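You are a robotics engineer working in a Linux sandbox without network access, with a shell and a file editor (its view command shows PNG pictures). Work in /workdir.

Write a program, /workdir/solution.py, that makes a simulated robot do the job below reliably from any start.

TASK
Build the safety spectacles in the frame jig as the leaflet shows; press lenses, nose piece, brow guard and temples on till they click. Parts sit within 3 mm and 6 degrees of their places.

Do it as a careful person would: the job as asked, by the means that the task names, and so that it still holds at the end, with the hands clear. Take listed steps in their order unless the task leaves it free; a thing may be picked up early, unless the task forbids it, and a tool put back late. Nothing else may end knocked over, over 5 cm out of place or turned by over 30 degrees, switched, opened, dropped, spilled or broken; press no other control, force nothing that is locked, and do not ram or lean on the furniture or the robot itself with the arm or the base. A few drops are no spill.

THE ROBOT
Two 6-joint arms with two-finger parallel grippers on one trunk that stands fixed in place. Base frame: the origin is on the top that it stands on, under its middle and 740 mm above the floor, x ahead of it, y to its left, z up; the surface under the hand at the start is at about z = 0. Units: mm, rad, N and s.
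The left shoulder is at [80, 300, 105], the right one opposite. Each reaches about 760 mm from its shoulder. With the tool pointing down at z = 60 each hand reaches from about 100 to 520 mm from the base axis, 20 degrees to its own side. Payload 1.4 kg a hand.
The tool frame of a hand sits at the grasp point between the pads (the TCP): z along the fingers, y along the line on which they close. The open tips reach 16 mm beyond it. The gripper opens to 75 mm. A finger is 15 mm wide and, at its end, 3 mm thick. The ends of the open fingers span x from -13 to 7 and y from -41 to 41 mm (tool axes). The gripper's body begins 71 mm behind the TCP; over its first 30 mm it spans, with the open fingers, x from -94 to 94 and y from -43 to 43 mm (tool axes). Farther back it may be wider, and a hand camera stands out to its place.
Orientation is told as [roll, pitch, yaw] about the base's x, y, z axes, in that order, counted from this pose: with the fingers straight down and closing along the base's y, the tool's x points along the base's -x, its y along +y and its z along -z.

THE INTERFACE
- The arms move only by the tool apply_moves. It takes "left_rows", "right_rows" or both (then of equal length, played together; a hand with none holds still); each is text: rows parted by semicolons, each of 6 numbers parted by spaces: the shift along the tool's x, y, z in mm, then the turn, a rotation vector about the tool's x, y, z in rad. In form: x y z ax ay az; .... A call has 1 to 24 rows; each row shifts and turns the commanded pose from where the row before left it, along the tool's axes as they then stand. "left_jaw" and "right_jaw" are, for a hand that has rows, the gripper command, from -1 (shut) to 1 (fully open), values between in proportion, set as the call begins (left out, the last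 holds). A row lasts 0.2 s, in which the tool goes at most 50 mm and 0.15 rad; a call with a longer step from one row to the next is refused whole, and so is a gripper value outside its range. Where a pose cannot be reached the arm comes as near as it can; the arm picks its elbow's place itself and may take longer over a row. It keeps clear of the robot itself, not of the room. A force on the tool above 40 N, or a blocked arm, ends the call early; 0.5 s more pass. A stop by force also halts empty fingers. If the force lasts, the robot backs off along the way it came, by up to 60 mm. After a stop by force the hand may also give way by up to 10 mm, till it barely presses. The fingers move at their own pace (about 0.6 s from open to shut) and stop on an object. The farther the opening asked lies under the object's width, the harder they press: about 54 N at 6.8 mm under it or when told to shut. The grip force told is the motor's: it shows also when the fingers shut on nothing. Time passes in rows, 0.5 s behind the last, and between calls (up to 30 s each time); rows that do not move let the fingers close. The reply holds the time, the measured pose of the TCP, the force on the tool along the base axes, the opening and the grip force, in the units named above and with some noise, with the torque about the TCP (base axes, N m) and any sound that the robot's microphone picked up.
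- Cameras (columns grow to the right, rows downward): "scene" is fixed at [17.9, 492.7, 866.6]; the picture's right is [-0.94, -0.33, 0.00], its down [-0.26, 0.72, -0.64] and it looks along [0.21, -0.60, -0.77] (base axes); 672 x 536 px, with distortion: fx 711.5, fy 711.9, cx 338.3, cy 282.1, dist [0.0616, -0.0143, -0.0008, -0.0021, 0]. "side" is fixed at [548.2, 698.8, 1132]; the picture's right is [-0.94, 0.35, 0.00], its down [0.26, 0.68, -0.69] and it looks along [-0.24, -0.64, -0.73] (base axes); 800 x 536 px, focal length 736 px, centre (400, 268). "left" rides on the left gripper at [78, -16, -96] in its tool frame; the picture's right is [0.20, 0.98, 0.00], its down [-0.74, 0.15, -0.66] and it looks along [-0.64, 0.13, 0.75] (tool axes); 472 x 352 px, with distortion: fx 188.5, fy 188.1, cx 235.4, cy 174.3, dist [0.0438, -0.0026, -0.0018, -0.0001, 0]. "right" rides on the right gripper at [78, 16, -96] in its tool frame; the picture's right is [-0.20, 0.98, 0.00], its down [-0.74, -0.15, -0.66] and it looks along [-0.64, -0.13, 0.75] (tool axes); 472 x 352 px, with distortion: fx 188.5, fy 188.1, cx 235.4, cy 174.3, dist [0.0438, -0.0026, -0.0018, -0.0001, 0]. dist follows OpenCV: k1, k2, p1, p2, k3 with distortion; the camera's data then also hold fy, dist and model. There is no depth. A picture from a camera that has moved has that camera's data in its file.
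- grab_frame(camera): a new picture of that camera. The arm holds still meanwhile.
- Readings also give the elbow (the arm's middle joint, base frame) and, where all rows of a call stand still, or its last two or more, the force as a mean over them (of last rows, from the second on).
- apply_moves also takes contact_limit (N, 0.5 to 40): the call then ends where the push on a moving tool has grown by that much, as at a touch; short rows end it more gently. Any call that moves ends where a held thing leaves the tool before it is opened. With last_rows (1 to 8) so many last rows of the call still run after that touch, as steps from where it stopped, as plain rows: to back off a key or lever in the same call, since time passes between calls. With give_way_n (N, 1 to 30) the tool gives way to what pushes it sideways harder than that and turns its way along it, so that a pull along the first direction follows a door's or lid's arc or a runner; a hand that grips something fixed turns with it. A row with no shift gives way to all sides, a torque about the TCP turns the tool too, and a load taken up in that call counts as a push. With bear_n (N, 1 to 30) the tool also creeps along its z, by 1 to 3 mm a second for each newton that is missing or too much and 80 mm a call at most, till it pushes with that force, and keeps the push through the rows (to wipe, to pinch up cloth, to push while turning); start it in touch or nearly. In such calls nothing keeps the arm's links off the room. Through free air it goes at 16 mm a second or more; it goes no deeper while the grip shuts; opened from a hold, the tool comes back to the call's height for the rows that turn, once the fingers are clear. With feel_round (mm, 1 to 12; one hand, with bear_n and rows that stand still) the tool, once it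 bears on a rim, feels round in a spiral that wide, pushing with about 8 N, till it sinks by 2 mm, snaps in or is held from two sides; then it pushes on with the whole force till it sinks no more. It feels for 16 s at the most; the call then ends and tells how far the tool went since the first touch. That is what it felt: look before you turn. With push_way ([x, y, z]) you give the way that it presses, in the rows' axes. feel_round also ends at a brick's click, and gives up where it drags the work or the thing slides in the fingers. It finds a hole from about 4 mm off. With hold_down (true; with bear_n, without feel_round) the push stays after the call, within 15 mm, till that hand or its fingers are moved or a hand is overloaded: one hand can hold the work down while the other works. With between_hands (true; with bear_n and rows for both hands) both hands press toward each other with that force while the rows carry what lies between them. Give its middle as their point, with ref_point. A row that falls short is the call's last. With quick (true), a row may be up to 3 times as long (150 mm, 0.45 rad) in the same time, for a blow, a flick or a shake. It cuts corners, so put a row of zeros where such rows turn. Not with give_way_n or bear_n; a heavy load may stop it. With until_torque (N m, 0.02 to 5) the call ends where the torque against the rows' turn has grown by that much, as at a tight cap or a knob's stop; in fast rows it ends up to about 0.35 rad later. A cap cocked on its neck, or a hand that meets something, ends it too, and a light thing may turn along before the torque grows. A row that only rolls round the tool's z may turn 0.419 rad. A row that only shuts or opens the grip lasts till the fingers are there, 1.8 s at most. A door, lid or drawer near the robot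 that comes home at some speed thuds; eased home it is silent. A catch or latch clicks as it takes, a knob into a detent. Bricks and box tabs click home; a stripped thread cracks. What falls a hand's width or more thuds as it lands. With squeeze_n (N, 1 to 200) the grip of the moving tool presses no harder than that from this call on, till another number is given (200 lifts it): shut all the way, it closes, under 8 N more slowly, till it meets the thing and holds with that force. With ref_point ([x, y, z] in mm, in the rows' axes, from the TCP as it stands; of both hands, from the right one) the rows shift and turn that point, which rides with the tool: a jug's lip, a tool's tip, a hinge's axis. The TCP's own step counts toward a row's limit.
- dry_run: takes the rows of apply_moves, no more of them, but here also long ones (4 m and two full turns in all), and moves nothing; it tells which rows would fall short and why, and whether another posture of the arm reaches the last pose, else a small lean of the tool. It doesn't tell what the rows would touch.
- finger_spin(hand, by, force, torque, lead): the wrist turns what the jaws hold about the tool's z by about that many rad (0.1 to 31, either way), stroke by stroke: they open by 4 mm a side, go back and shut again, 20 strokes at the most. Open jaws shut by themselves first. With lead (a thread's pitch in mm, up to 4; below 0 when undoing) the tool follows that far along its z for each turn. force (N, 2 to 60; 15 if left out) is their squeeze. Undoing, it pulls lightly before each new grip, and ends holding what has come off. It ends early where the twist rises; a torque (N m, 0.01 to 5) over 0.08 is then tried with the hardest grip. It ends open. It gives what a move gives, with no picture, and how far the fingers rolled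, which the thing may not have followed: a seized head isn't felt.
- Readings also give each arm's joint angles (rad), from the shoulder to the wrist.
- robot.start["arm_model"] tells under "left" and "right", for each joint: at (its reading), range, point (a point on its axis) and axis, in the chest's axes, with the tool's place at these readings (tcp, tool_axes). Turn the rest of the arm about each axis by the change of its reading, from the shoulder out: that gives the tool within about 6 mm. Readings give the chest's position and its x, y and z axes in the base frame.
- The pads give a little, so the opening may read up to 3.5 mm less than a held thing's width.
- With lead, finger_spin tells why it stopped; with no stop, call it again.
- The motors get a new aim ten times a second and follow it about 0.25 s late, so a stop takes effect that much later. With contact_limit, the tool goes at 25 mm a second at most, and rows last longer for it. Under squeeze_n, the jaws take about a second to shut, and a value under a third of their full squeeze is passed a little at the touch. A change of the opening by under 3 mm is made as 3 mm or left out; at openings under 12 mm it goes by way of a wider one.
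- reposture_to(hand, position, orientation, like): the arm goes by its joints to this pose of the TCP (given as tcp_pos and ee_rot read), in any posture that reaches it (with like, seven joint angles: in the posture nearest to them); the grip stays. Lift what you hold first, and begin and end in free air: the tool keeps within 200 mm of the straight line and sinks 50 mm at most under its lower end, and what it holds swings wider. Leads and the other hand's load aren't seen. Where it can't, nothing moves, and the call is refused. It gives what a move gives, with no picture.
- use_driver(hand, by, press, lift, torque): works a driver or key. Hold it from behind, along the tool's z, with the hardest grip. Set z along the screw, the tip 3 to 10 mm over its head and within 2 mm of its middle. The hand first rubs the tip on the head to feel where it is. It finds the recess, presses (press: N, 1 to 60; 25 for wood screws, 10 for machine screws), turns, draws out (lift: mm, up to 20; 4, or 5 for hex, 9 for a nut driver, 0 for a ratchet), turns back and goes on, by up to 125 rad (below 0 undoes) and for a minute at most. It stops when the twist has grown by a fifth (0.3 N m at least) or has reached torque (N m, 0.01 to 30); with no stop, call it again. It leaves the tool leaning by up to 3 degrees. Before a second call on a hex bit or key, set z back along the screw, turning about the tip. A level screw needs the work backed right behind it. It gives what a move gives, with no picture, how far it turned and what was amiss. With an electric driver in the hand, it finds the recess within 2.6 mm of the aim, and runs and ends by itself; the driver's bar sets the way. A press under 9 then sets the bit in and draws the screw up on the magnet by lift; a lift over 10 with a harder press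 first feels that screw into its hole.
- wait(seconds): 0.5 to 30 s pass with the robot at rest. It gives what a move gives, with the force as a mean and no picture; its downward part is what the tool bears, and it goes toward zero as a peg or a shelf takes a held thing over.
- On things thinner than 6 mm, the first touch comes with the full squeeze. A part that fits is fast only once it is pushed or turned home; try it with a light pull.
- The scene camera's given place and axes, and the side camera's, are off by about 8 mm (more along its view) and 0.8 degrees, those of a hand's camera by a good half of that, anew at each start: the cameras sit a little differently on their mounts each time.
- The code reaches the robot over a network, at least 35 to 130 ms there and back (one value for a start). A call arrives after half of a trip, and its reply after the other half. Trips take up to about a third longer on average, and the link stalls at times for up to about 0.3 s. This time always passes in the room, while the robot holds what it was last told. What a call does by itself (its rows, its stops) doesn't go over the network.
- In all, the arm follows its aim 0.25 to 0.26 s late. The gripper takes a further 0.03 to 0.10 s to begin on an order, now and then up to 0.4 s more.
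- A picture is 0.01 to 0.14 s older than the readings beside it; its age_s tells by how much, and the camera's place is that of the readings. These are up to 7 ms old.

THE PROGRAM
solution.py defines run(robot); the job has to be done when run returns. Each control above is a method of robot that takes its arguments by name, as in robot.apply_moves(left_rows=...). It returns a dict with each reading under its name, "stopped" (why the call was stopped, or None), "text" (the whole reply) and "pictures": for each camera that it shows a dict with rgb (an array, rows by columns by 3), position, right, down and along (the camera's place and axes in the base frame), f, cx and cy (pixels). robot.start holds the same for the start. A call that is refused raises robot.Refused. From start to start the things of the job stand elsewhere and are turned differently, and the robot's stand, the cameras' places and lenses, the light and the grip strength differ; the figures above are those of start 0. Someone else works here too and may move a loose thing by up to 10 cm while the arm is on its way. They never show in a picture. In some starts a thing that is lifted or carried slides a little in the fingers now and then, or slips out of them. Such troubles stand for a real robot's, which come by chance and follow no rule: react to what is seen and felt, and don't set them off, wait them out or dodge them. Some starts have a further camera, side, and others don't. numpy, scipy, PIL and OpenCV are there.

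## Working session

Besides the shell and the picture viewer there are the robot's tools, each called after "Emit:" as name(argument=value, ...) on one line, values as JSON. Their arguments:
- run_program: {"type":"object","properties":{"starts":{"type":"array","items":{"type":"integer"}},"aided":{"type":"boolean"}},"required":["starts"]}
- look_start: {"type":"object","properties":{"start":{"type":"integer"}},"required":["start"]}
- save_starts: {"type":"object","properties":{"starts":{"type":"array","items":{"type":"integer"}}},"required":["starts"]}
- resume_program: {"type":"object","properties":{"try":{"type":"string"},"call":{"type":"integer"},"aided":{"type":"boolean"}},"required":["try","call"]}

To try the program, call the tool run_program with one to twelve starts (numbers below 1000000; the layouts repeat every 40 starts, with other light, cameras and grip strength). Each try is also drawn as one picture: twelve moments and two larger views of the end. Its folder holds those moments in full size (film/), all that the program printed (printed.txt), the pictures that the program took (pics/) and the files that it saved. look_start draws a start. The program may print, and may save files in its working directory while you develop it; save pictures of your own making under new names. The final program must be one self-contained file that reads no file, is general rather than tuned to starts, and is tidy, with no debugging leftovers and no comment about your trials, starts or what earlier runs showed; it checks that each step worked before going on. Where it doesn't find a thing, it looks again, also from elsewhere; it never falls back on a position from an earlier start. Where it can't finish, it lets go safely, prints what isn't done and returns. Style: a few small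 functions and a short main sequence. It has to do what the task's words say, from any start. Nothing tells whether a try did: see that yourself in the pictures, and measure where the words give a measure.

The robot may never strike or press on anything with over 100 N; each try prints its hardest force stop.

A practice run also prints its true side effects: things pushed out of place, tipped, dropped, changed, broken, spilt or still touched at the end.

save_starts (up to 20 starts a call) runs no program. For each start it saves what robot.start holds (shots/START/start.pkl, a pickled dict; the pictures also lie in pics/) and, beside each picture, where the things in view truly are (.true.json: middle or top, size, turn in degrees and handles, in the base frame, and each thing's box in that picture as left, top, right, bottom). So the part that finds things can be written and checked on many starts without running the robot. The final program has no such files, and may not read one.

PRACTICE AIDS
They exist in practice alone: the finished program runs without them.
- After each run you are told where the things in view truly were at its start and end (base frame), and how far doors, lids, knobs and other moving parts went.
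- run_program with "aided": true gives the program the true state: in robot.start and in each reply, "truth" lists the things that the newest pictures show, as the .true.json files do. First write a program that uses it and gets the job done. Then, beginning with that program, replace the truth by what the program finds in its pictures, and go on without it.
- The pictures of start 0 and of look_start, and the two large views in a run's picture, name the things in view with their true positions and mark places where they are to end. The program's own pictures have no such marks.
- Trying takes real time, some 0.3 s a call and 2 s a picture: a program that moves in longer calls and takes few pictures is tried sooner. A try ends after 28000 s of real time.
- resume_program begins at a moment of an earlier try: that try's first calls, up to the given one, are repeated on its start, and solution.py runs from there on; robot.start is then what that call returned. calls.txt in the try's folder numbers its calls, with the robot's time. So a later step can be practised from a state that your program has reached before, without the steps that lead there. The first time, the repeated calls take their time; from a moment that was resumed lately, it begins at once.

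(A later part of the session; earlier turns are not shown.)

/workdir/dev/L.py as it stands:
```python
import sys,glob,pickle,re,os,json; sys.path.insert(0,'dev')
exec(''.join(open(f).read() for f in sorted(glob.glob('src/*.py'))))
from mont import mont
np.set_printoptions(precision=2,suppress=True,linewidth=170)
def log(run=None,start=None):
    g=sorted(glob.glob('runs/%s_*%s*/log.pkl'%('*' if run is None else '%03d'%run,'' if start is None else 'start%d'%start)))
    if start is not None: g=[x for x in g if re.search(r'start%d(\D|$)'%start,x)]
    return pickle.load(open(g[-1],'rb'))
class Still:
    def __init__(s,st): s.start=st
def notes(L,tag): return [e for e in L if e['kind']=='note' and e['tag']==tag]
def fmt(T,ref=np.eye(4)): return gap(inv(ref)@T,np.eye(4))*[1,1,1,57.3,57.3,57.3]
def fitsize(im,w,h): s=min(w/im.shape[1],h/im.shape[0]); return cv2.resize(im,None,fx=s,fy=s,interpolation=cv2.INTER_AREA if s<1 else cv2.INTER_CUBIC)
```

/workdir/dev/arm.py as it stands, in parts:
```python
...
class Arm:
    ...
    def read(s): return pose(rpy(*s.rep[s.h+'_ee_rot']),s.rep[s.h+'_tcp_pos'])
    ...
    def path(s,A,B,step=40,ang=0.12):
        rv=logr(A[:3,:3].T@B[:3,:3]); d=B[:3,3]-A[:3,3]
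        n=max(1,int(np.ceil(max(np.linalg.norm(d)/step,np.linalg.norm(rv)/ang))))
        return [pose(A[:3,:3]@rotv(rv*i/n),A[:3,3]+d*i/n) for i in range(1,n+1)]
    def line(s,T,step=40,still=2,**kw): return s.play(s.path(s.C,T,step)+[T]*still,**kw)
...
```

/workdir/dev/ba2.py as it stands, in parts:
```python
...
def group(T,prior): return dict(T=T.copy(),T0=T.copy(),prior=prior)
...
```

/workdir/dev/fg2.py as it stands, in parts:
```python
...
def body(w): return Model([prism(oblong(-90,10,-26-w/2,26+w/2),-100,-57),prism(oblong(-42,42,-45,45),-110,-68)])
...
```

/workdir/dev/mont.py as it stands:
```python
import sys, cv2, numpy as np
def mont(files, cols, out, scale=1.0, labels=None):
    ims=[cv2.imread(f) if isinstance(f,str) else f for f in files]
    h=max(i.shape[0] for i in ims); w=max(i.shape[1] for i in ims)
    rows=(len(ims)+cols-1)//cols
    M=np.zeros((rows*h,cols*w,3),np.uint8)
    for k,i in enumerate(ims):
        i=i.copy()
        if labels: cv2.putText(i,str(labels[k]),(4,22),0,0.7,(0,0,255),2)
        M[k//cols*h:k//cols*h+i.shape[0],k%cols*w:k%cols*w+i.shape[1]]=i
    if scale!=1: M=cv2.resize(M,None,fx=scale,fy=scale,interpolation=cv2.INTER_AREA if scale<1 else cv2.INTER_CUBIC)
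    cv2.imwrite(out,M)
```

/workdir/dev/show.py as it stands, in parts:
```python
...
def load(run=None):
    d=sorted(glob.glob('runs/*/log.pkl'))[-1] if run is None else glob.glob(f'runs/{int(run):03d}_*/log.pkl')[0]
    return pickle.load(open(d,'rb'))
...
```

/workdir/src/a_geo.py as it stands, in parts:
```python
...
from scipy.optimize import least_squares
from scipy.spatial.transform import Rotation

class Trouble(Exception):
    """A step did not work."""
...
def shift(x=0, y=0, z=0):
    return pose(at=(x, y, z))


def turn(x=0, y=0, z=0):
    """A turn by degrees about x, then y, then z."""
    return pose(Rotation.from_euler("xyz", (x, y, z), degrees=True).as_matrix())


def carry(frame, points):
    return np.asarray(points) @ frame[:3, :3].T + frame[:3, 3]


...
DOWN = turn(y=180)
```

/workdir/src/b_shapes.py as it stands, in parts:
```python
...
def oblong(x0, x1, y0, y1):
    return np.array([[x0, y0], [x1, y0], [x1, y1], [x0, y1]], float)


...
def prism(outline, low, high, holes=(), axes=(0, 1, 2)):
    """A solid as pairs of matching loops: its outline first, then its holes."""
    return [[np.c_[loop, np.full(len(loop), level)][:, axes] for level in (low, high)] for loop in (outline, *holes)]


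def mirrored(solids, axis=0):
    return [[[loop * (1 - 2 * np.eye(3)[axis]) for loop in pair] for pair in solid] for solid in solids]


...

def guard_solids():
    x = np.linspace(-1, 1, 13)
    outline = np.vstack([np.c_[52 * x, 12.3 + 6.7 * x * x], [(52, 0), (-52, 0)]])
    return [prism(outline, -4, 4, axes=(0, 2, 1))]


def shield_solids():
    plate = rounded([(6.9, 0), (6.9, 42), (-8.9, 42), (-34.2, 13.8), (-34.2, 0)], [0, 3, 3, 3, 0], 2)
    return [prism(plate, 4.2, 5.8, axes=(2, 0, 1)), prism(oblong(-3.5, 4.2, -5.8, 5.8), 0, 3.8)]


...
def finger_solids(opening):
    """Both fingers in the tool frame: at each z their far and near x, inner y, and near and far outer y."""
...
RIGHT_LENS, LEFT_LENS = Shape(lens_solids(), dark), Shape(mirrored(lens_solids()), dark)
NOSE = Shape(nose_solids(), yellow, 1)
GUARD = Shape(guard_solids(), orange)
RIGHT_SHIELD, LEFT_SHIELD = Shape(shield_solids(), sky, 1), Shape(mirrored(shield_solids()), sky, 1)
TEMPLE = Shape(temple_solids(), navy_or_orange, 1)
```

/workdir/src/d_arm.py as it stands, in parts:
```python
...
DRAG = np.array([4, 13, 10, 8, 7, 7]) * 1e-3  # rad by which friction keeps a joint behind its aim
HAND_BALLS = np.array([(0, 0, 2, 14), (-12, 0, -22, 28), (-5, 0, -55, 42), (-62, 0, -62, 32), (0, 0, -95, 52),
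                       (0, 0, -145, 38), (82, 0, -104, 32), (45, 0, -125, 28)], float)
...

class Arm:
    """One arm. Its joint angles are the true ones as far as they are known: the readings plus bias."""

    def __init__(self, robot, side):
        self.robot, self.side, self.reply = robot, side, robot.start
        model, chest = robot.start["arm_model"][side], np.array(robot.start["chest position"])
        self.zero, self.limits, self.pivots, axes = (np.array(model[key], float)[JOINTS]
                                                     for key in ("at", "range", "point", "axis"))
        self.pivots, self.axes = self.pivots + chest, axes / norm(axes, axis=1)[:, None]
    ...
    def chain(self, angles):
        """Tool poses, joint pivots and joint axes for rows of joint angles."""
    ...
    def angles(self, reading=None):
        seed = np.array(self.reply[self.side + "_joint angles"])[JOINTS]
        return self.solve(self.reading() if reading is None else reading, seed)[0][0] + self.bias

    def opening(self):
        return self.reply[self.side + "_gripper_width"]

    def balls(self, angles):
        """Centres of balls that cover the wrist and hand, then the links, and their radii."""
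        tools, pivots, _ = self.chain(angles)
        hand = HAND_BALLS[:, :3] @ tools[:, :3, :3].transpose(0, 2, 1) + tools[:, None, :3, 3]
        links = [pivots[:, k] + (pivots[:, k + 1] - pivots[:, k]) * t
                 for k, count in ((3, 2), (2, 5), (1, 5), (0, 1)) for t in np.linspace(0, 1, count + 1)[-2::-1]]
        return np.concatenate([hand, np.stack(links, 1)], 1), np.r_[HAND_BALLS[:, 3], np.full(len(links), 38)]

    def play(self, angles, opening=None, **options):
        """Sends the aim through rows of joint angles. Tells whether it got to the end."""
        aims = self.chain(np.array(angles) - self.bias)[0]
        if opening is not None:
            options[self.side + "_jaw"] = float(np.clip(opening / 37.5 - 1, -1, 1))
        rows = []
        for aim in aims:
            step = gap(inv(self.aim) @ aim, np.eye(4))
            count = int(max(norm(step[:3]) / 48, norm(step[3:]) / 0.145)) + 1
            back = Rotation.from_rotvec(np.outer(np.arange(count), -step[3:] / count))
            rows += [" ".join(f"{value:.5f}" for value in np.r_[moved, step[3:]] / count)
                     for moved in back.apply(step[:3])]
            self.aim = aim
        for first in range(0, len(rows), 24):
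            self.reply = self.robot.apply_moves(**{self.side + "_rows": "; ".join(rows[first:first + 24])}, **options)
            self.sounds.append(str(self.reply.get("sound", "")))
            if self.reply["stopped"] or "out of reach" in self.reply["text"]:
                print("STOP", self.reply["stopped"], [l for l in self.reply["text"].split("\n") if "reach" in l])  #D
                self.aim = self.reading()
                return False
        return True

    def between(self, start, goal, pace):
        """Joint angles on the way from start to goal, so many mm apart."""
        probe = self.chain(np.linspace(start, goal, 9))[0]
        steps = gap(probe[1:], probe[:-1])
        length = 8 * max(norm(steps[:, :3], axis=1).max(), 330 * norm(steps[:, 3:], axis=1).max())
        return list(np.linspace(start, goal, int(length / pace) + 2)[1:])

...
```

View /workdir/start0/pics/000_scene.png

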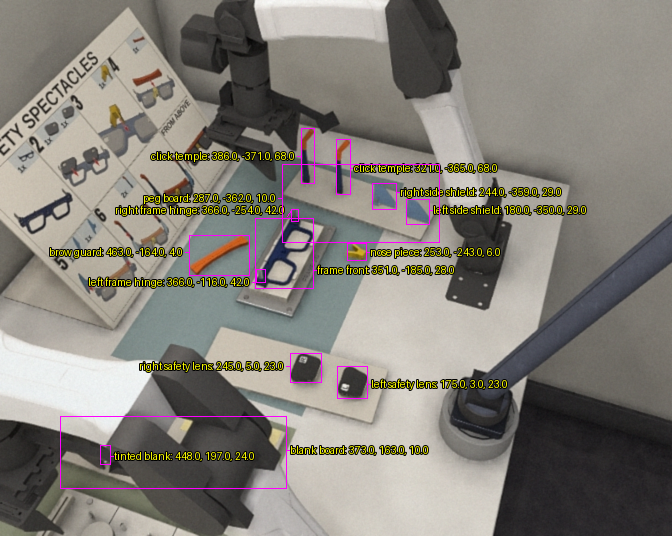

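```bash
cd /workdir
python - <<'EOF'
import sys; sys.path.insert(0,'dev')
from L import *
L=log(14,0)
for e in L:
    if e['kind']=='apply_moves':
        print(e['rep'].keys()); print(e['rep']['text']); break
for e in L:
    if e['kind']=='dry_run':
        print(e['rep'].keys()); print(e['rep']['text']); break
t=set()
for e in notes(L,'base')+notes(L,'hand'):
    t.add(re.sub(r'[-\d.]+','#',e['text'])[:260])
for x in list(t)[:8]: print('>>',x)
names={}
for s in range(40):
    for f in glob.glob(f'shots/{s}/pics/*.true.json'):
        for t in json.load(open(f))['things']: names.setdefault(t['name'],t)
for k,t in names.items(): print(k,t.get('size'),t.get('foot_top_z'))
EOF
```

```text
dict_keys(['stopped', 'text', 'time_s', 'left_tcp_pos', 'left_ee_rot', 'left_wrist_force', 'left_mean force', 'left_moment', 'left_gripper_width', 'left_gripper_force', 'left_joint angles', 'left_elbow', 'right_tcp_pos', 'right_ee_rot', 'right_wrist_force', 'right_mean force', 'right_moment', 'right_gripper_width', 'right_gripper_force', 'right_joint angles', 'right_elbow', "right joints allow a turn about the tool's z of", 'chest position', 'chest axes', 'truth', 'pictures'])
time_s: 1.4
left_tcp_pos: [398.0, 293.1, 116.8]
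left_ee_rot: [-0.013, 0.002, 0.003]
left_wrist_force: [0.3, 0.4, -0.1]
left_mean force: [0.11, -0.04, 0.29]
left_moment: [0.0, 0.05, -0.01]
left_gripper_width: 75.1
left_gripper_force: 0.0
left_joint angles: [0.012, 0.431, 0.0, 1.33, 1.381, 1.557, 0.016]
left_elbow: [190.1, 298.1, 345.2]
right_tcp_pos: [397.0, -294.4, 178.3]
right_ee_rot: [0.009, -0.201, -0.002]
right_wrist_force: [0.5, 0.2, 0.7]
right_mean force: [1.12, 0.08, 1.57]
right_moment: [-0.02, 0.05, 0.04]
right_gripper_width: 75.1
right_gripper_force: 0.1
right_joint angles: [0.012, 0.26, 0.0, 1.302, 1.379, 1.566, 0.014]
right_elbow: [148.0, -299.1, 360.0]
right joints allow a turn about the tool's z of: [2.094, -2.094]
chest position: [-0.0, -0.0, 104.9]
chest axes: [[1.0, 0.0, 0.0], [0.0, 1.0, 0.0], [0.0, 0.0, 1.0]]
dict_keys(['stopped', 'text', 'right hand would fall short', 'truth', 'pictures'])
right hand would fall short: row 14, 15, 16, 17, 18, 19, 20 (row 14: the arm would meet the robot's body; short by 12.0 mm and 0.0 rad; no clear posture reaches the last pose from here)
>> right hand would fall short: row #, #, # (row #: the arm would meet the other arm; short by # mm and # rad; no clear posture reaches the last pose from here; it does with the tool turned by [#, #, #] rad about the base axes)
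>> right hand would fall short: row #, #, #, #, #, #, #, #, #, # (row #: the arm would meet the other arm; short by # mm and # rad; no clear posture reaches the last pose from here; it does with the tool turned by [#, #, #] rad about the base axes)
>> right hand would fall short: row # (row #: the arm would meet the robot's body; short by # mm and # rad; no clear posture reaches the last pose from here)
>> right hand would fall short: row #, #, #, #, #, #, #, #, #, # (row #: the arm would meet the robot's body; short by # mm and # rad; no clear posture reaches the last pose from here)
>> right hand would fall short: row #, #, #, #, #, #, # (row #: the arm would meet the robot's body; short by # mm and # rad; no clear posture reaches the last pose from here)
>> right hand would fall short: row #, #, #, #, # (row #: the arm would meet the other arm; short by # mm and # rad; no clear posture reaches the last pose from here; it does with the tool turned by [#, #, #] rad about the base axes)
>> right hand would fall short: row #, #, # (row #: joint # at its end (# is at the shoulder); short by # mm and # rad; no clear posture reaches the last pose from here)
>> right hand would fall short: row #, #, #, #, #, #, #, #, #, #, #, # (row #: the arm would meet the robot's body; short by # mm and # rad; no clear posture reaches the last pose from here)
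left side shield [10.0, 41.0, 42.0] [8.0, 50.0]
right side shield [10.0, 41.0, 42.0] [8.0, 50.0]
left safety lens [46.0, 36.0, 6.0] [20.0, 26.0]
right safety lens [46.0, 36.0, 6.0] [20.0, 26.0]
nose piece [23.0, 27.0, 12.0] [0.0, 12.0]
brow guard [104.0, 8.0, 19.0] [0.0, 8.0]
click temple [7.0, 25.0, 120.0] [8.0, 129.0]
right frame hinge None None
tinted blank [55.0, 55.0, 8.0] [20.0, 28.0]
frame front [148.0, 50.0, 11.0] [22.0, 33.0]
blank board [132.0, 270.0, 20.0] [0.0, 20.0]
peg board [90.0, 260.0, 20.0] [0.0, 20.0]
left frame hinge None None
edging block [25.0, 19.0, 14.0] [9.0, 23.0]
leaflet [420.0, 193.0, 265.0] [0.0, 265.0]
lens board [90.0, 260.0, 20.0] [0.0, 20.0]
```

```bash
cd /workdir && ls runs/007_start0/pics | head -50; ls runs/009_start0/pics | wc -l; ls runs/014_start0 runs/014_start0/film
```

```text
000_left.json
000_left.png
000_right.json
000_right.png
000_scene.json
000_scene.png
000_side.json
000_side.png
003_right.json
003_right.png
006_right.json
006_right.png
008_right.json
008_right.png
011_right.json
011_right.png
013_right.json
013_right.png
016_right.json
016_right.png
020_right.json
020_right.png
024_right.json
024_right.png
028_right.json
028_right.png
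032_right.json
032_right.png
035_right.json
035_right.png
037_right.json
037_right.png
040_right.json
040_right.png
042_right.json
042_right.png
045_right.json
045_right.png
049_right.json
049_right.png
052_right.json
052_right.png
054_right.json
054_right.png
057_right.json
057_right.png
059_right.json
059_right.png
061_right.json
061_right.png
70
runs/014_start0:
calls.txt
film
film.png
log.pkl
pics
printed.txt
solution.py

runs/014_start0/film:
00_0s.png
01_0s.png
02_5s.png
03_5s.png
04_13s.png
05_13s.png
06_18s.png
07_18s.png
08_24s.png
09_24s.png
10_27s.png
11_27s.png
```

```bash
cd /workdir && cat > dev/an10.py <<'EOF'
from L import *
L=log(14,0); a=Arm(Still(L[0]['rep']),'right')
print(a.pivots, a.limits)
rows=[]
for e in notes(L,'base'):
    m=re.search(r'\(row (\d+): the arm would meet the robot.s body; short by ([\d.]+)',e['text'])
    if not m: continue
    k=int(m.group(1))-1; 
    if e['room'][k]<0: continue
    c,r=a.balls(e['q'][k]); c=c[0]
    d=norm(c[:,:2]-[60,-300],axis=1)-r; 
    j=np.argmin(d[:10]); rows.append((d[j]+float(m.group(2)),j,c[j,2],float(m.group(2))))
R=np.array(sorted(rows)); print(R[::3]); print(len(R))
EOF
python dev/an10.py; python - <<'EOF'
import sys; sys.path.insert(0,'dev')
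from L import *
fs=sorted(glob.glob('runs/007_start0/pics/*right.png'))
mont(fs[1:13],4,'v/s.png',0.8,[os.path.basename(f)[:3] for f in fs[1:13]])
EOF
```

```text
[[  60.  -300.    64. ]
 [  80.  -299.8  104.9]
 [ 193.2 -298.6  343.4]
 [ 444.6 -296.   364. ]
 [ 483.3 -295.6  289.6]
 [ 443.5 -295.7  254.7]] [[-2.58  3.02]
 [-1.54  2.06]
 [ 0.03  3.05]
 [-1.54  1.54]
 [ 0.03  3.11]
 [-2.06  2.06]]
[[-10.12   6.   217.82   6.  ]
 [  7.63   6.   203.67  13.  ]
 [ 12.04   6.   140.61   5.  ]
 [ 12.41   6.   211.98   5.  ]
 [ 14.56   6.   172.23   8.  ]
 [ 19.22   6.   192.86   4.  ]
 [ 23.32   9.   278.85  12.  ]
 [ 26.18   7.   211.99  13.  ]
 [ 28.6    6.   130.07   9.  ]
 [ 31.52   6.   121.05  11.  ]
 [ 34.47   6.    98.24  13.  ]
 [ 36.56   6.   174.28   4.  ]
 [ 37.78   6.   231.17  14.  ]
 [ 44.58   6.   154.73   4.  ]
 [ 45.94   4.   149.18  15.  ]
 [ 47.11   6.   162.76   5.  ]
 [ 53.26   6.   140.62  12.  ]
 [ 54.92   6.   150.97   5.  ]
 [ 56.69   6.   144.47   8.  ]
 [ 59.33   6.   145.92   9.  ]
 [ 61.16   4.    98.55  11.  ]
 [ 63.68   6.   110.67  12.  ]
 [ 65.53   6.   134.59   6.  ]
 [ 66.31   4.   174.19  12.  ]
 [ 67.91   4.   127.17  11.  ]
 [ 69.64   4.   179.36  13.  ]
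 [ 76.08   4.   113.72  13.  ]
 [ 77.35   4.   125.37   6.  ]
 [ 81.83   4.   137.72   9.  ]
 [101.89   6.   158.82  12.  ]]
88
```

View /workdir/v/s.png

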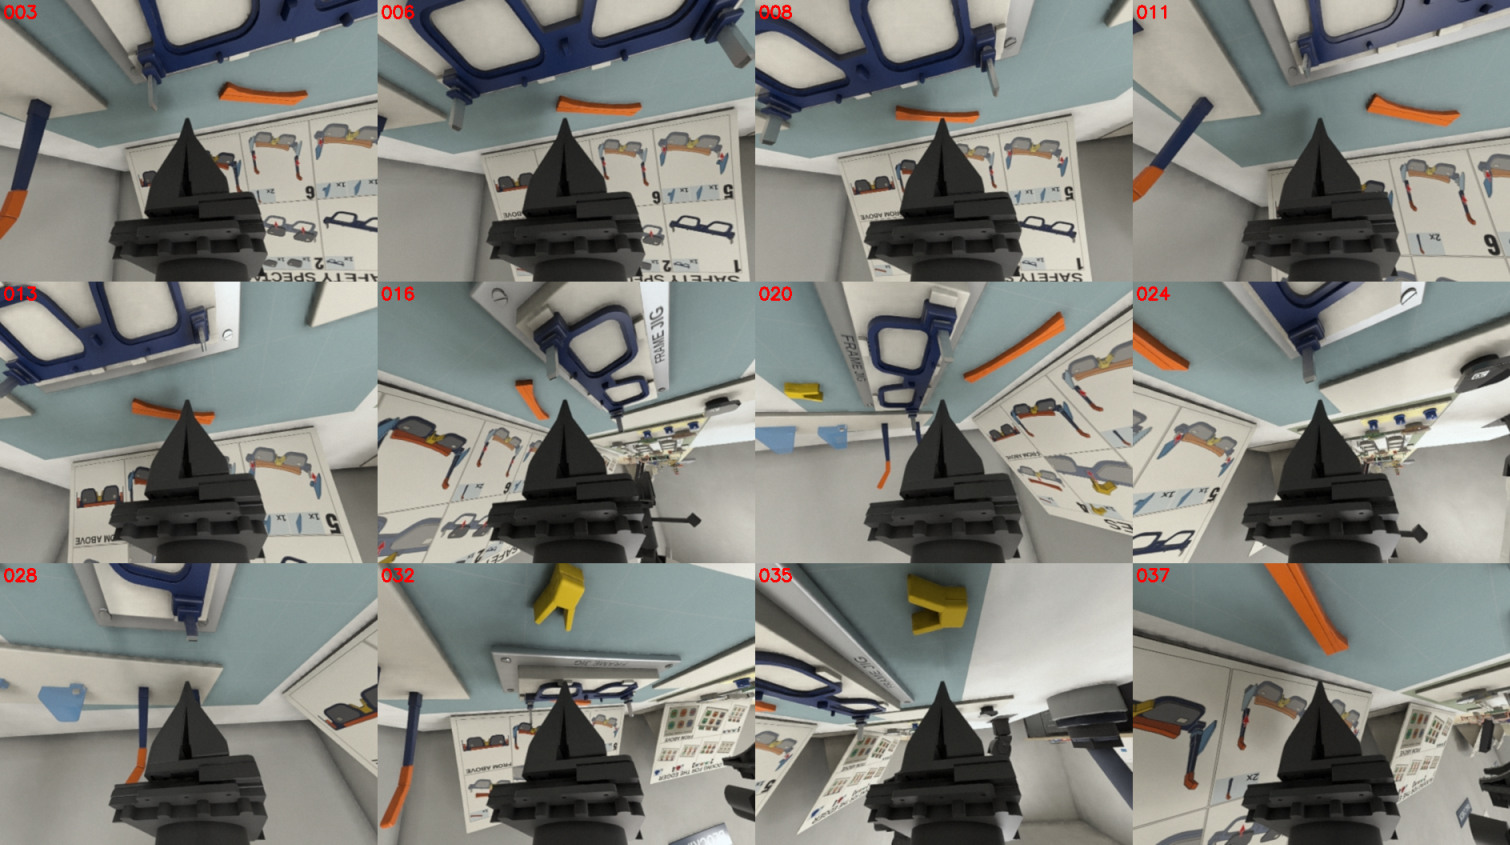

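```bash
cd /workdir && cat > dev/an10.py <<'EOF'
from L import *
L=log(14,0); a=Arm(Still(L[0]['rep']),'right')
Q=[]
for e in notes(L,'base'):
    m=re.search(r'\(row (\d+): the arm would meet the robot.s body; short by ([\d.]+)',e['text'])
    if not m: continue
    k=int(m.group(1))-1; 
    if e['room'][k]<0 or k<1: continue
    t=min(float(m.group(2))/12,1); Q.append(e['q'][k]*(1-t)+e['q'][k-1]*t)
Q=np.array(Q); T,P,A=a.chain(Q)
def seg(c,p,q):
    d=q-p; t=np.clip(((c-p[:,None])*d[:,None]).sum(-1)/(d*d).sum(-1)[:,None],0,1); return norm(c-p[:,None]-t[...,None]*d[:,None],axis=-1)
def model(x,raw=False):
    B=np.array([[x[0],x[1],x[2],x[3]],[0,x[4],x[5],x[6]],[0,-x[4],x[5],x[6]],[0,0,x[7],x[8]],[0,0,0,15],[x[13],0,x[14],x[15]]])
    c=B[:,:3]@T[:,:3,:3].transpose(0,2,1)+T[:,None,:3,3]
    base=np.tile([60,-300,0.],(len(Q),1))
    d1=seg(c,base,base+[0,0,x[9]])-B[:,3]-x[10]; d2=seg(c,P[:,1],P[:,2])-B[:,3]-x[11]; d3=norm(c-P[:,1,None],axis=-1)-B[:,3]-x[12]
    D=np.stack([d1,d2,d3],1).reshape(len(Q),-1)
    return (D.min(1),D.argmin(1)) if raw else D.min(1)
x0=np.array([82,16,-104,32,50,-80,30,-145,38,100,45,35,45,-60,-62,20.])
r=least_squares(lambda x:np.r_[model(x),(x-x0)/15],x0,loss='soft_l1',f_scale=3); print(r.x); d,k=model(r.x,True); print(np.sort(d)); print(np.bincount(k,minlength=18).reshape(3,6))
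EOF
python dev/an10.py
```

```text
[  76.9    21.58 -131.11   35.51   51.35  -55.93   28.95 -145.     38.     99.81   41.29   34.5    34.5   -60.    -62.     20.  ]
[-9.8  -9.03 -7.01 -6.76 -6.48 -6.43 -5.84 -5.59 -5.48 -5.05 -4.76 -4.54 -4.5  -4.44 -4.25 -4.16 -4.09 -3.72 -3.36 -3.35 -3.25 -2.68 -2.67 -2.14 -1.54 -1.39 -1.35 -1.32
 -1.21 -1.12 -1.09 -1.07 -1.05 -1.01 -1.   -0.68 -0.55 -0.54 -0.52 -0.36 -0.22 -0.18 -0.14 -0.12 -0.06 -0.05  0.08  0.1   0.14  0.22  0.3   0.39  0.4   0.7   0.79  0.83
  0.88  0.96  1.19  1.27  1.34  1.73  1.74  2.07  2.26  2.42  2.55  2.66  2.87  3.03  3.09  3.18  3.25  3.48  4.02  4.17  4.71  5.08  6.3   6.43  6.97  7.07  9.55 17.58
 19.67 20.07 29.22 32.61]
[[ 0  1  0  0  0  0]
 [41 11  6  0  0  0]
 [ 3 10 14  0  2  0]]
```

```bash
cd /workdir && python - <<'EOF'
import re
s=open('src/d_arm.py').read()
a=s.index('HAND_BALLS'); b=s.index('class Arm:')
s=s[:a]+'''WRIST_BALLS = np.array([(80, 0, -104, 30), (77, 0, -131, 38), (0, 0, -112, 46), (0, 0, -145, 38),
                        (0, 42, -85, 22), (0, -42, -85, 22)], float)
LINK_RADIUS = 38


def hand_points(opening):
    """Points that cover the fingers and the palm."""
    loops = [a + (b - a) * t for solid in finger_solids(opening) for a, b in solid for t in (0, 1 / 3, 2 / 3, 0.99)]
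    fingers = [np.linspace(loop[k], loop[k + 1], int(np.ptp(loop[:, 0]) ** 0.5) + 1) for loop in loops for k in (0, 2)]
    palm = product(np.linspace(-92, 40, 12), np.linspace(-1, 1, 7) * (26 + opening / 2), [-71])
    return np.vstack(fingers + [point for point in palm if point[0] < 10 or abs(point[1]) < 44])


'''+s[b:]
a=s.index('    def balls('); b=s.index('    def play(')
s=s[:a]+'''    def body(self, angles, opening):
        """Centres and radii of balls that cover the links, wrist, hand and load, and their room toward the shoulder."""
        tools, pivots, _ = self.chain(angles)
        points = hand_points(opening)
        if self.load:
            points = np.vstack([points, carry(self.load.held, self.load.shape.points[::12])])
        hand = np.vstack([WRIST_BALLS[:, :3], points]) @ tools[:, :3, :3].transpose(0, 2, 1) + tools[:, None, :3, 3]
        radii = np.r_[WRIST_BALLS[:, 3], np.zeros(len(points))]
        links = np.stack([pivots[:, k] + (pivots[:, k + 1] - pivots[:, k]) * t for k, count in enumerate((1, 6, 6, 2))
                          for t in np.arange(count) / count], 1)
        own = norm(hand[:, :, None] - links[:, None, :6], axis=3).min(2) - radii - LINK_RADIUS
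        return np.hstack([links, hand]), np.r_[np.full(links.shape[1], LINK_RADIUS), radii], own.min(1)

'''+s[b:]
s=s.replace('''            self.sounds.append(str(self.reply.get("sound", "")))
''','''            self.sounds += [line for line in self.reply["text"].split("\\n") if "click" in line.split("truth")[0]]
''')
open('src/d_arm.py','w').write(s)
EOF
cat > src/e_bench.py <<'EOF'


# ---------------------------------------------------------------- parts

ACROSS_X, ACROSS_Y, ACROSS_Z = turn(z=90) @ DOWN, DOWN, turn(x=90) @ DOWN
FLAT = [np.eye(4), turn(y=180)]
ON_EDGE = [turn(x=90), turn(x=-90)]
ON_SIDE = [turn(y=90), turn(y=-90)]


class Grip:
    """A pose of the tool in a part's frame, and the part's width there."""

    def __init__(self, tool, width, cost):
        self.tool, self.width, self.cost = tool, width, cost


def boxes(solids, place):
    """Each solid's bounding box, as the way into its frame and its half sizes."""
    corners = [np.vstack(solid[0]) for solid in solids]
    return [(inv(place @ shift(*(each.min(0) + each.max(0)) / 2)), np.ptp(each, axis=0) / 2) for each in corners]


def block(*sides):
    return prism(oblong(*sides[:4]), *sides[4:])


def clearance(blocks, centres, radii=0):
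    """How far each row of balls stays from the boxes."""
    room = np.full(centres.shape[:-2], np.inf)
    for inward, half in blocks:
        outside = np.abs(carry(inward, centres)) - half
        room = np.minimum(room, (norm(np.maximum(outside, 0), axis=-1) + np.minimum(outside.max(-1), 0) - radii).min(-1))
    return room


class Part:
    """A part, its seat in the frame, the spots where it may be pinched and the ways in which it may lie."""

    def __init__(self, name, shape, seat, spots, rests):
        self.name, self.shape, self.seat, self.rests = name, shape, shift(*seat), rests
        self.place = None  # its pose on the bench
        self.held = None  # its pose in the tool that holds it
        self.grips = []
        for (point, facing, width, cost), angle, roll in product(spots, range(0, 360, 10), (0, 180)):
            tool = shift(*point) @ facing @ turn(y=angle) @ turn(z=roll) @ shift(-1.4, 0, -16)
            points = carry(tool, hand_points(width + 12))
            if clearance(boxes(shape.solids, np.eye(4)), points) > 0.4:
                self.grips.append(Grip(tool, width, cost))


def all_parts():
    def lens(name, shape, side):
        spots = [((x * side, 0, z), ACROSS_Y, 35.8, abs(x - 4) / 6 + z) for x in (0, 4) for z in (1.5, 2.5)]
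        return Part(name + " lens", shape, (35 * side, -2.85, 24.2), spots, FLAT)

    def shield(name, shape, side):
        spots = [((5 * side, y, z), ACROSS_X, 1.6, cost) for y, z, cost in ((-2, 26, 0), (-8, 18, 1), (-18, 10, 2))]
        return Part(name + " shield", shape, (69 * side, 15, 37.5), spots, FLAT[:1] + ON_SIDE)

    def temple(name, side):
        spots = [((0, 0, z), facing, width, cost + abs(z - 45) / 20) for z in (30, 45, 60)
                 for facing, width, cost in ((ACROSS_X, 4.2, 0), (ACROSS_Y, 12.3 - z / 12.4, 3))]
        return Part(name + " temple", TEMPLE, (69 * side, 15, 41.5), spots, FLAT[:1] + ON_SIDE)

    nose = [((0, 1.5, z), ACROSS_X, 12, abs(z - 4) / 3) for z in (4, 6, 8)] + [((0, 0, 6), ACROSS_Z, 12, 2)]
    guard = [((x, 0, 5), ACROSS_Y, 8, abs(abs(x) - 17) / 10) for x in (-45, -22, -17, 17, 22, 45)]
    guard += [((x, y, 6.2), ACROSS_Z, 12.5, 1) for x in (-8, 8) for y in (-2, 2)]
    return [lens("right", RIGHT_LENS, 1), lens("left", LEFT_LENS, -1),
            Part("nose piece", NOSE, (0, 6.8, 26.85), nose, FLAT + [turn(y=90) @ turn(z=-14), turn(y=-90) @ turn(z=14)]),
            Part("brow guard", GUARD, (0, 21, 26.85), guard, FLAT + ON_EDGE),
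            shield("right", RIGHT_SHIELD, 1), shield("left", LEFT_SHIELD, -1), temple("right", 1), temple("left", -1)]


# ---------------------------------------------------------------- the bench

HINGE = [block(64.5, 73.7, 6.2, 25, 26, 37.5), block(67.7, 70.3, 12.1, 17.9, 37, 55.5), block(28, 32, 19, 23, 26, 32)]
JIG = [block(-88, 88, -39, 39, 0, 8), block(-78, 78, -29, 29, 8, 25), block(-1.6, 1.6, 4, 9.6, 26, 33)]
ROOM = [block(-2000, 2000, -2000, 2000, -100, 0), block(-2000, 2000, 390, 500, 0, 900),
        block(-900, -285, -200, 400, 0, 45), block(-900, -285, 200, 400, 0, 280)]
LEAFLET = boxes([block(-260, 260, -2, 330, -200, 6)], shift(y=188) @ turn(x=54))
MAST = [block(-30, 70, -50, 50, 0, 110), block(-10, 50, -30, 30, 0, 900)]


class Bench:
    """The two arms and what is known of the things around them."""

    def __init__(self, robot):
        self.robot, self.right, self.left = robot, Arm(robot, "right"), Arm(robot, "left")
        self.parts = all_parts()
        self.frame = None
        self.boards = []
        self.dice = np.random.default_rng(0)

    def other(self, arm):
        return self.left if arm is self.right else self.right

    def blocks(self, without=None):
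        blocks = boxes(JIG + ROOM + HINGE + mirrored(HINGE), self.frame) + boxes(MAST, np.eye(4)) + self.boards
        blocks += [(inward @ inv(self.frame), half) for inward, half in LEAFLET]
        for part in self.parts:
            if part.place is not None and part is not without:
                blocks += boxes(part.shape.solids, part.place)
        return blocks

    def room(self, arm, angles, opening, without=None):
        """How far the arm stays from the things, from itself and from the other arm, for rows of joint angles."""
        centres, radii, own = arm.body(angles, opening)
        room = np.minimum(clearance(self.blocks(without), centres[:, 3:], radii[3:]), own)
        other = self.other(arm)
        return np.minimum(room, between_bodies((centres, radii), other.body(other.angles(), other.opening())))

    def route(self, arm, goal, opening):
        """Joint angles at the corners of a clear way to the goal."""
        start = arm.angles()
        ends = self.room(arm, [start, goal], opening) - 1
        for trial in range(300):
            size = min(trial / 80, 1)
            lift = self.dice.uniform([-0.2, -1, -0.7, -0.7, 0, 0], [0.2, 0, 0.7, 0.7, 0, 0]) * size
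            lead = self.dice.uniform(0, 1, 6) ** 2 * size * (goal - start)
            corners = [start, start + lift + lead * (trial % 2), goal + lift - lead * (trial % 3 == 0), goal]
            corners = np.clip(corners, arm.limits[:, 0] + arm.bias + 0.01, arm.limits[:, 1] + arm.bias - 0.01)
            way = np.vstack([arm.between(a, b, 12) for a, b in zip(corners, corners[1:])])
            tools = arm.chain(way)[0][:, :3, 3]
            near = ends[:, None] + 0.3 * norm(tools - arm.chain([start, goal])[0][:, None, :3, 3], axis=2)
            need = np.minimum(near.min(0), 16)
            if all((self.room(arm, way[k::4], opening) >= need[k::4]).all() for k in (2, 0, 1, 3) if k < len(way)):
                return corners[1:] if trial else [goal]
        raise Trouble("no clear way for the arm")

    def travel(self, arm, goal, opening=None):
        """Takes the arm to joint angles; empty fingers go to the opening on the way."""
        corners = self.route(arm, goal, arm.opening() if opening is None else opening)
        rows = []
        for start, end in zip([arm.angles()] + list(corners), corners):
            rows += arm.between(start, end, 32) + [end]
        past = goal + DRAG * np.clip((goal - ([arm.angles()] + list(corners))[-2]) / 0.02, -1, 1)
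        if not arm.play(rows[:-2] + [past] * 3, opening):
            raise Trouble("the arm was stopped on its way")


def between_bodies(body, other):
    """How far each pose of one arm's balls stays from the other arm's."""
    (centres, radii), (fixed, sizes) = body[:2], other[:2]
    balls = norm(centres[:, :, None] - fixed[0, sizes > 0], axis=3) - sizes[sizes > 0]
    points = cKDTree(fixed[0, sizes == 0]).query(centres, distance_upper_bound=120)[0] - 3
    return (np.minimum(balls.min(2), points) - radii).min(1)
EOF
sed -i 's/^from scipy.spatial.transform import Rotation/from scipy.spatial import cKDTree\nfrom scipy.spatial.transform import Rotation/' src/a_geo.py
cat > dev/tr.py <<'EOF'
NAMES={'right lens':'right safety lens','left lens':'left safety lens','nose piece':'nose piece','brow guard':'brow guard','right shield':'right side shield','left shield':'left side shield'}
def true_frame(things):
    t=[t for t in things if t['name']=='frame front'][0]; return shift(*t['centre'][:2])@turn(z=t['yaw'])
def true_place(part,things):
    if 'temple' in part.name:
        ts=sorted({tuple(t['centre']):t for t in things if t['name']=='click temple' and t['foot_top_z'][0]<20}.values(),key=lambda t:t['centre'][0])
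        if not ts: return None
        t=ts[-1 if 'right' in part.name else 0]; R=turn(z=t['yaw']-180)
    else:
        ts=[t for t in things if t['name']==NAMES[part.name]]
        if not ts: return None
        t=ts[0]; R=turn(z=t['yaw'])@turn(x=t['tilt'] if 'guard' in part.name else 0)
    return shift(*t['centre'])@R@shift(*-part.shape.middle)
EOF
python - <<'EOF'
import sys,time; sys.path.insert(0,'dev')
from L import *
t=time.time(); P=all_parts(); print(time.time()-t,[(p.name,len(p.grips)) for p in P], len(hand_points(10)))
for s in (0,1,2,3,8,35):
    th=[t for f in glob.glob(f'shots/{s}/pics/*.true.json') for t in json.load(open(f))['things']]
    print(s,{t['name']:(t['centre'],t['yaw'],t.get('tilt')) for t in th if t['name'] in('nose piece','brow guard','leaflet','frame front','lens board','right safety lens','peg board','right side shield','left side shield')})
EOF
```

```text
4.268801927566528 [('right lens', 288), ('left lens', 288), ('nose piece', 288), ('brow guard', 410), ('right shield', 159), ('left shield', 159), ('right temple', 387), ('left temple', 387)] 376
0 {'left side shield': ([180.0, -350.0, 29.0], -95.0, 0), 'right side shield': ([244.0, -359.0, 29.0], -95.0, 0), 'right safety lens': ([245.0, 5.0, 23.0], -87.0, 0), 'nose piece': ([253.0, -243.0, 6.0], 81.0, 0), 'brow guard': ([463.0, -164.0, 4.0], -119.0, 90), 'frame front': ([351.0, -185.0, 28.0], -90.0, 0), 'peg board': ([287.0, -362.0, 10.0], -95.0, 0)}
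1 {'left side shield': ([178.0, -395.0, 29.0], -87.0, 0), 'right side shield': ([243.0, -395.0, 29.0], -87.0, 0), 'right safety lens': ([375.0, 19.0, 23.0], -85.0, 0), 'nose piece': ([460.0, -294.0, 6.0], -39.0, 0), 'brow guard': ([193.0, -77.0, 4.0], -76.0, 90), 'frame front': ([351.0, -185.0, 28.0], -90.0, 0), 'peg board': ([287.0, -391.0, 10.0], -87.0, 0)}
2 {'left side shield': ([252.0, -418.0, 29.0], -87.0, 0), 'right side shield': ([317.0, -417.0, 29.0], -87.0, 0), 'right safety lens': ([362.0, 7.0, 23.0], -82.0, 0), 'nose piece': ([415.0, -86.0, 6.0], -98.0, 0), 'brow guard': ([450.0, -208.0, 4.0], 136.0, 90), 'frame front': ([351.0, -185.0, 28.0], -90.0, 0), 'peg board': ([361.0, -414.0, 10.0], -87.0, 0)}
3 {'left side shield': ([258.0, -257.0, 29.0], -89.0, 0), 'right side shield': ([323.0, -259.0, 29.0], -89.0, 0), 'right safety lens': ([328.0, 84.0, 23.0], -77.0, 0), 'nose piece': ([208.0, -42.0, 6.0], 93.0, 0), 'brow guard': ([431.0, -366.0, 4.0], -157.0, 90), 'peg board': ([367.0, -257.0, 10.0], -89.0, 0)}
8 {'left side shield': ([191.0, -418.0, 29.0], -83.0, 0), 'right side shield': ([255.0, -413.0, 29.0], -83.0, 0), 'right safety lens': ([377.0, 26.0, 23.0], -93.0, 0), 'nose piece': ([295.0, -262.0, 11.0], -52.0, 19), 'brow guard': ([163.0, -107.0, 4.0], -130.0, 90), 'frame front': ([351.0, -185.0, 28.0], -90.0, 0), 'peg board': ([299.0, -407.0, 10.0], -83.0, 0)}
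35 {'left side shield': ([161.0, -494.0, 29.0], -84.0, 0), 'right side shield': ([226.0, -489.0, 29.0], -84.0, 0), 'right safety lens': ([330.0, -75.0, 23.0], -88.0, 0), 'nose piece': ([384.0, -171.0, 9.0], -17.0, 90), 'brow guard': ([215.0, -289.0, 4.0], 71.0, 90), 'frame front': ([351.0, -285.0, 28.0], -90.0, 0)}
```

```bash
cd /workdir && python - <<'EOF'
s=open('src/b_shapes.py').read()
a=s.index('def guard_solids'); b=s.index('def shield_solids')
s=s[:a]+'''def guard_solids():
    lengths = (np.linspace(start, start + 26, 4) for start in (-52, -26, 0, 26))
    return [prism(np.vstack([np.c_[x, 12.3 + 6.7 * (x / 52) ** 2], [(x[-1], 0), (x[0], 0)]]), -4, 4, axes=(0, 2, 1))
            for x in lengths]


'''+s[b:]
open('src/b_shapes.py','w').write(s)
s=open('src/e_bench.py').read()
s=s.replace('''        for (point, facing, width, cost), angle, roll in product(spots, range(0, 360, 10), (0, 180)):
            tool = shift(*point) @ facing @ turn(y=angle) @ turn(z=roll) @ shift(-1.4, 0, -16)
            points = carry(tool, hand_points(width + 12))
            if clearance(boxes(shape.solids, np.eye(4)), points) > 0.4:
                self.grips.append(Grip(tool, width, cost))
''','''        for point, facing, width, cost in spots:
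            points = hand_points(width + 3)
            for angle, roll in product(range(0, 360, 10), (0, 180)):
                tool = shift(*point) @ facing @ turn(y=angle) @ turn(z=roll) @ shift(-1.4, 0, -16)
                if clearance(boxes(shape.solids, np.eye(4)), carry(tool, points)) > 0:
                    self.grips.append(Grip(tool, width, cost))
''')
open('src/e_bench.py','w').write(s)
import sys,time; sys.path.insert(0,'dev')
from L import *
exec(open('dev/tr.py').read())
t=time.time(); P=all_parts(); print(time.time()-t,[(p.name,len(p.grips)) for p in P])
for s in range(40):
    th=[t for f in glob.glob(f'shots/{s}/pics/*.true.json') for t in json.load(open(f))['things']]
    d={t['name']:t for t in th}
    if 'frame front' not in d: continue
    F=true_frame(th); o=''
    if 'leaflet' in d: o+=f"leaflet {carry(inv(F),d['leaflet']['centre'])} {d['leaflet']['yaw']} {d['leaflet']['size']}"
    for b,p in (('lens board',P[0]),('peg board',P[4]),('peg board',P[6])):
        if b in d and true_place(p,th) is not None: o+=f" {b} {carry(inv(true_place(p,th)),d[b]['centre']).round(0)}"
    if s%3==0 or 'leaflet' in d: print(s,o)
EOF
```

```text
0.9592592716217041 [('right lens', 288), ('left lens', 288), ('nose piece', 170), ('brow guard', 410), ('right shield', 161), ('left shield', 161), ('right temple', 332), ('left temple', 332)]
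0  peg board [ 0. 29.  2.] peg board [  -0. -107.    2.]
9  peg board [-1. 29.  2.] peg board [  -0. -106.    2.]
15  peg board [-1. 30.  2.] peg board [   1. -106.    2.]
21 leaflet [-570.  291.  133.] -90.0 [420.0, 193.0, 265.0] peg board [ 0. 30.  2.] peg board [  -0. -106.    2.]
24  peg board [-0. 30.  2.] peg board [  -1. -106.    2.]
27  peg board [-0. 29.  2.] peg board [   1. -106.    2.]
30  peg board [ 0. 30.  2.] peg board [  -1. -105.    2.]
39 
```

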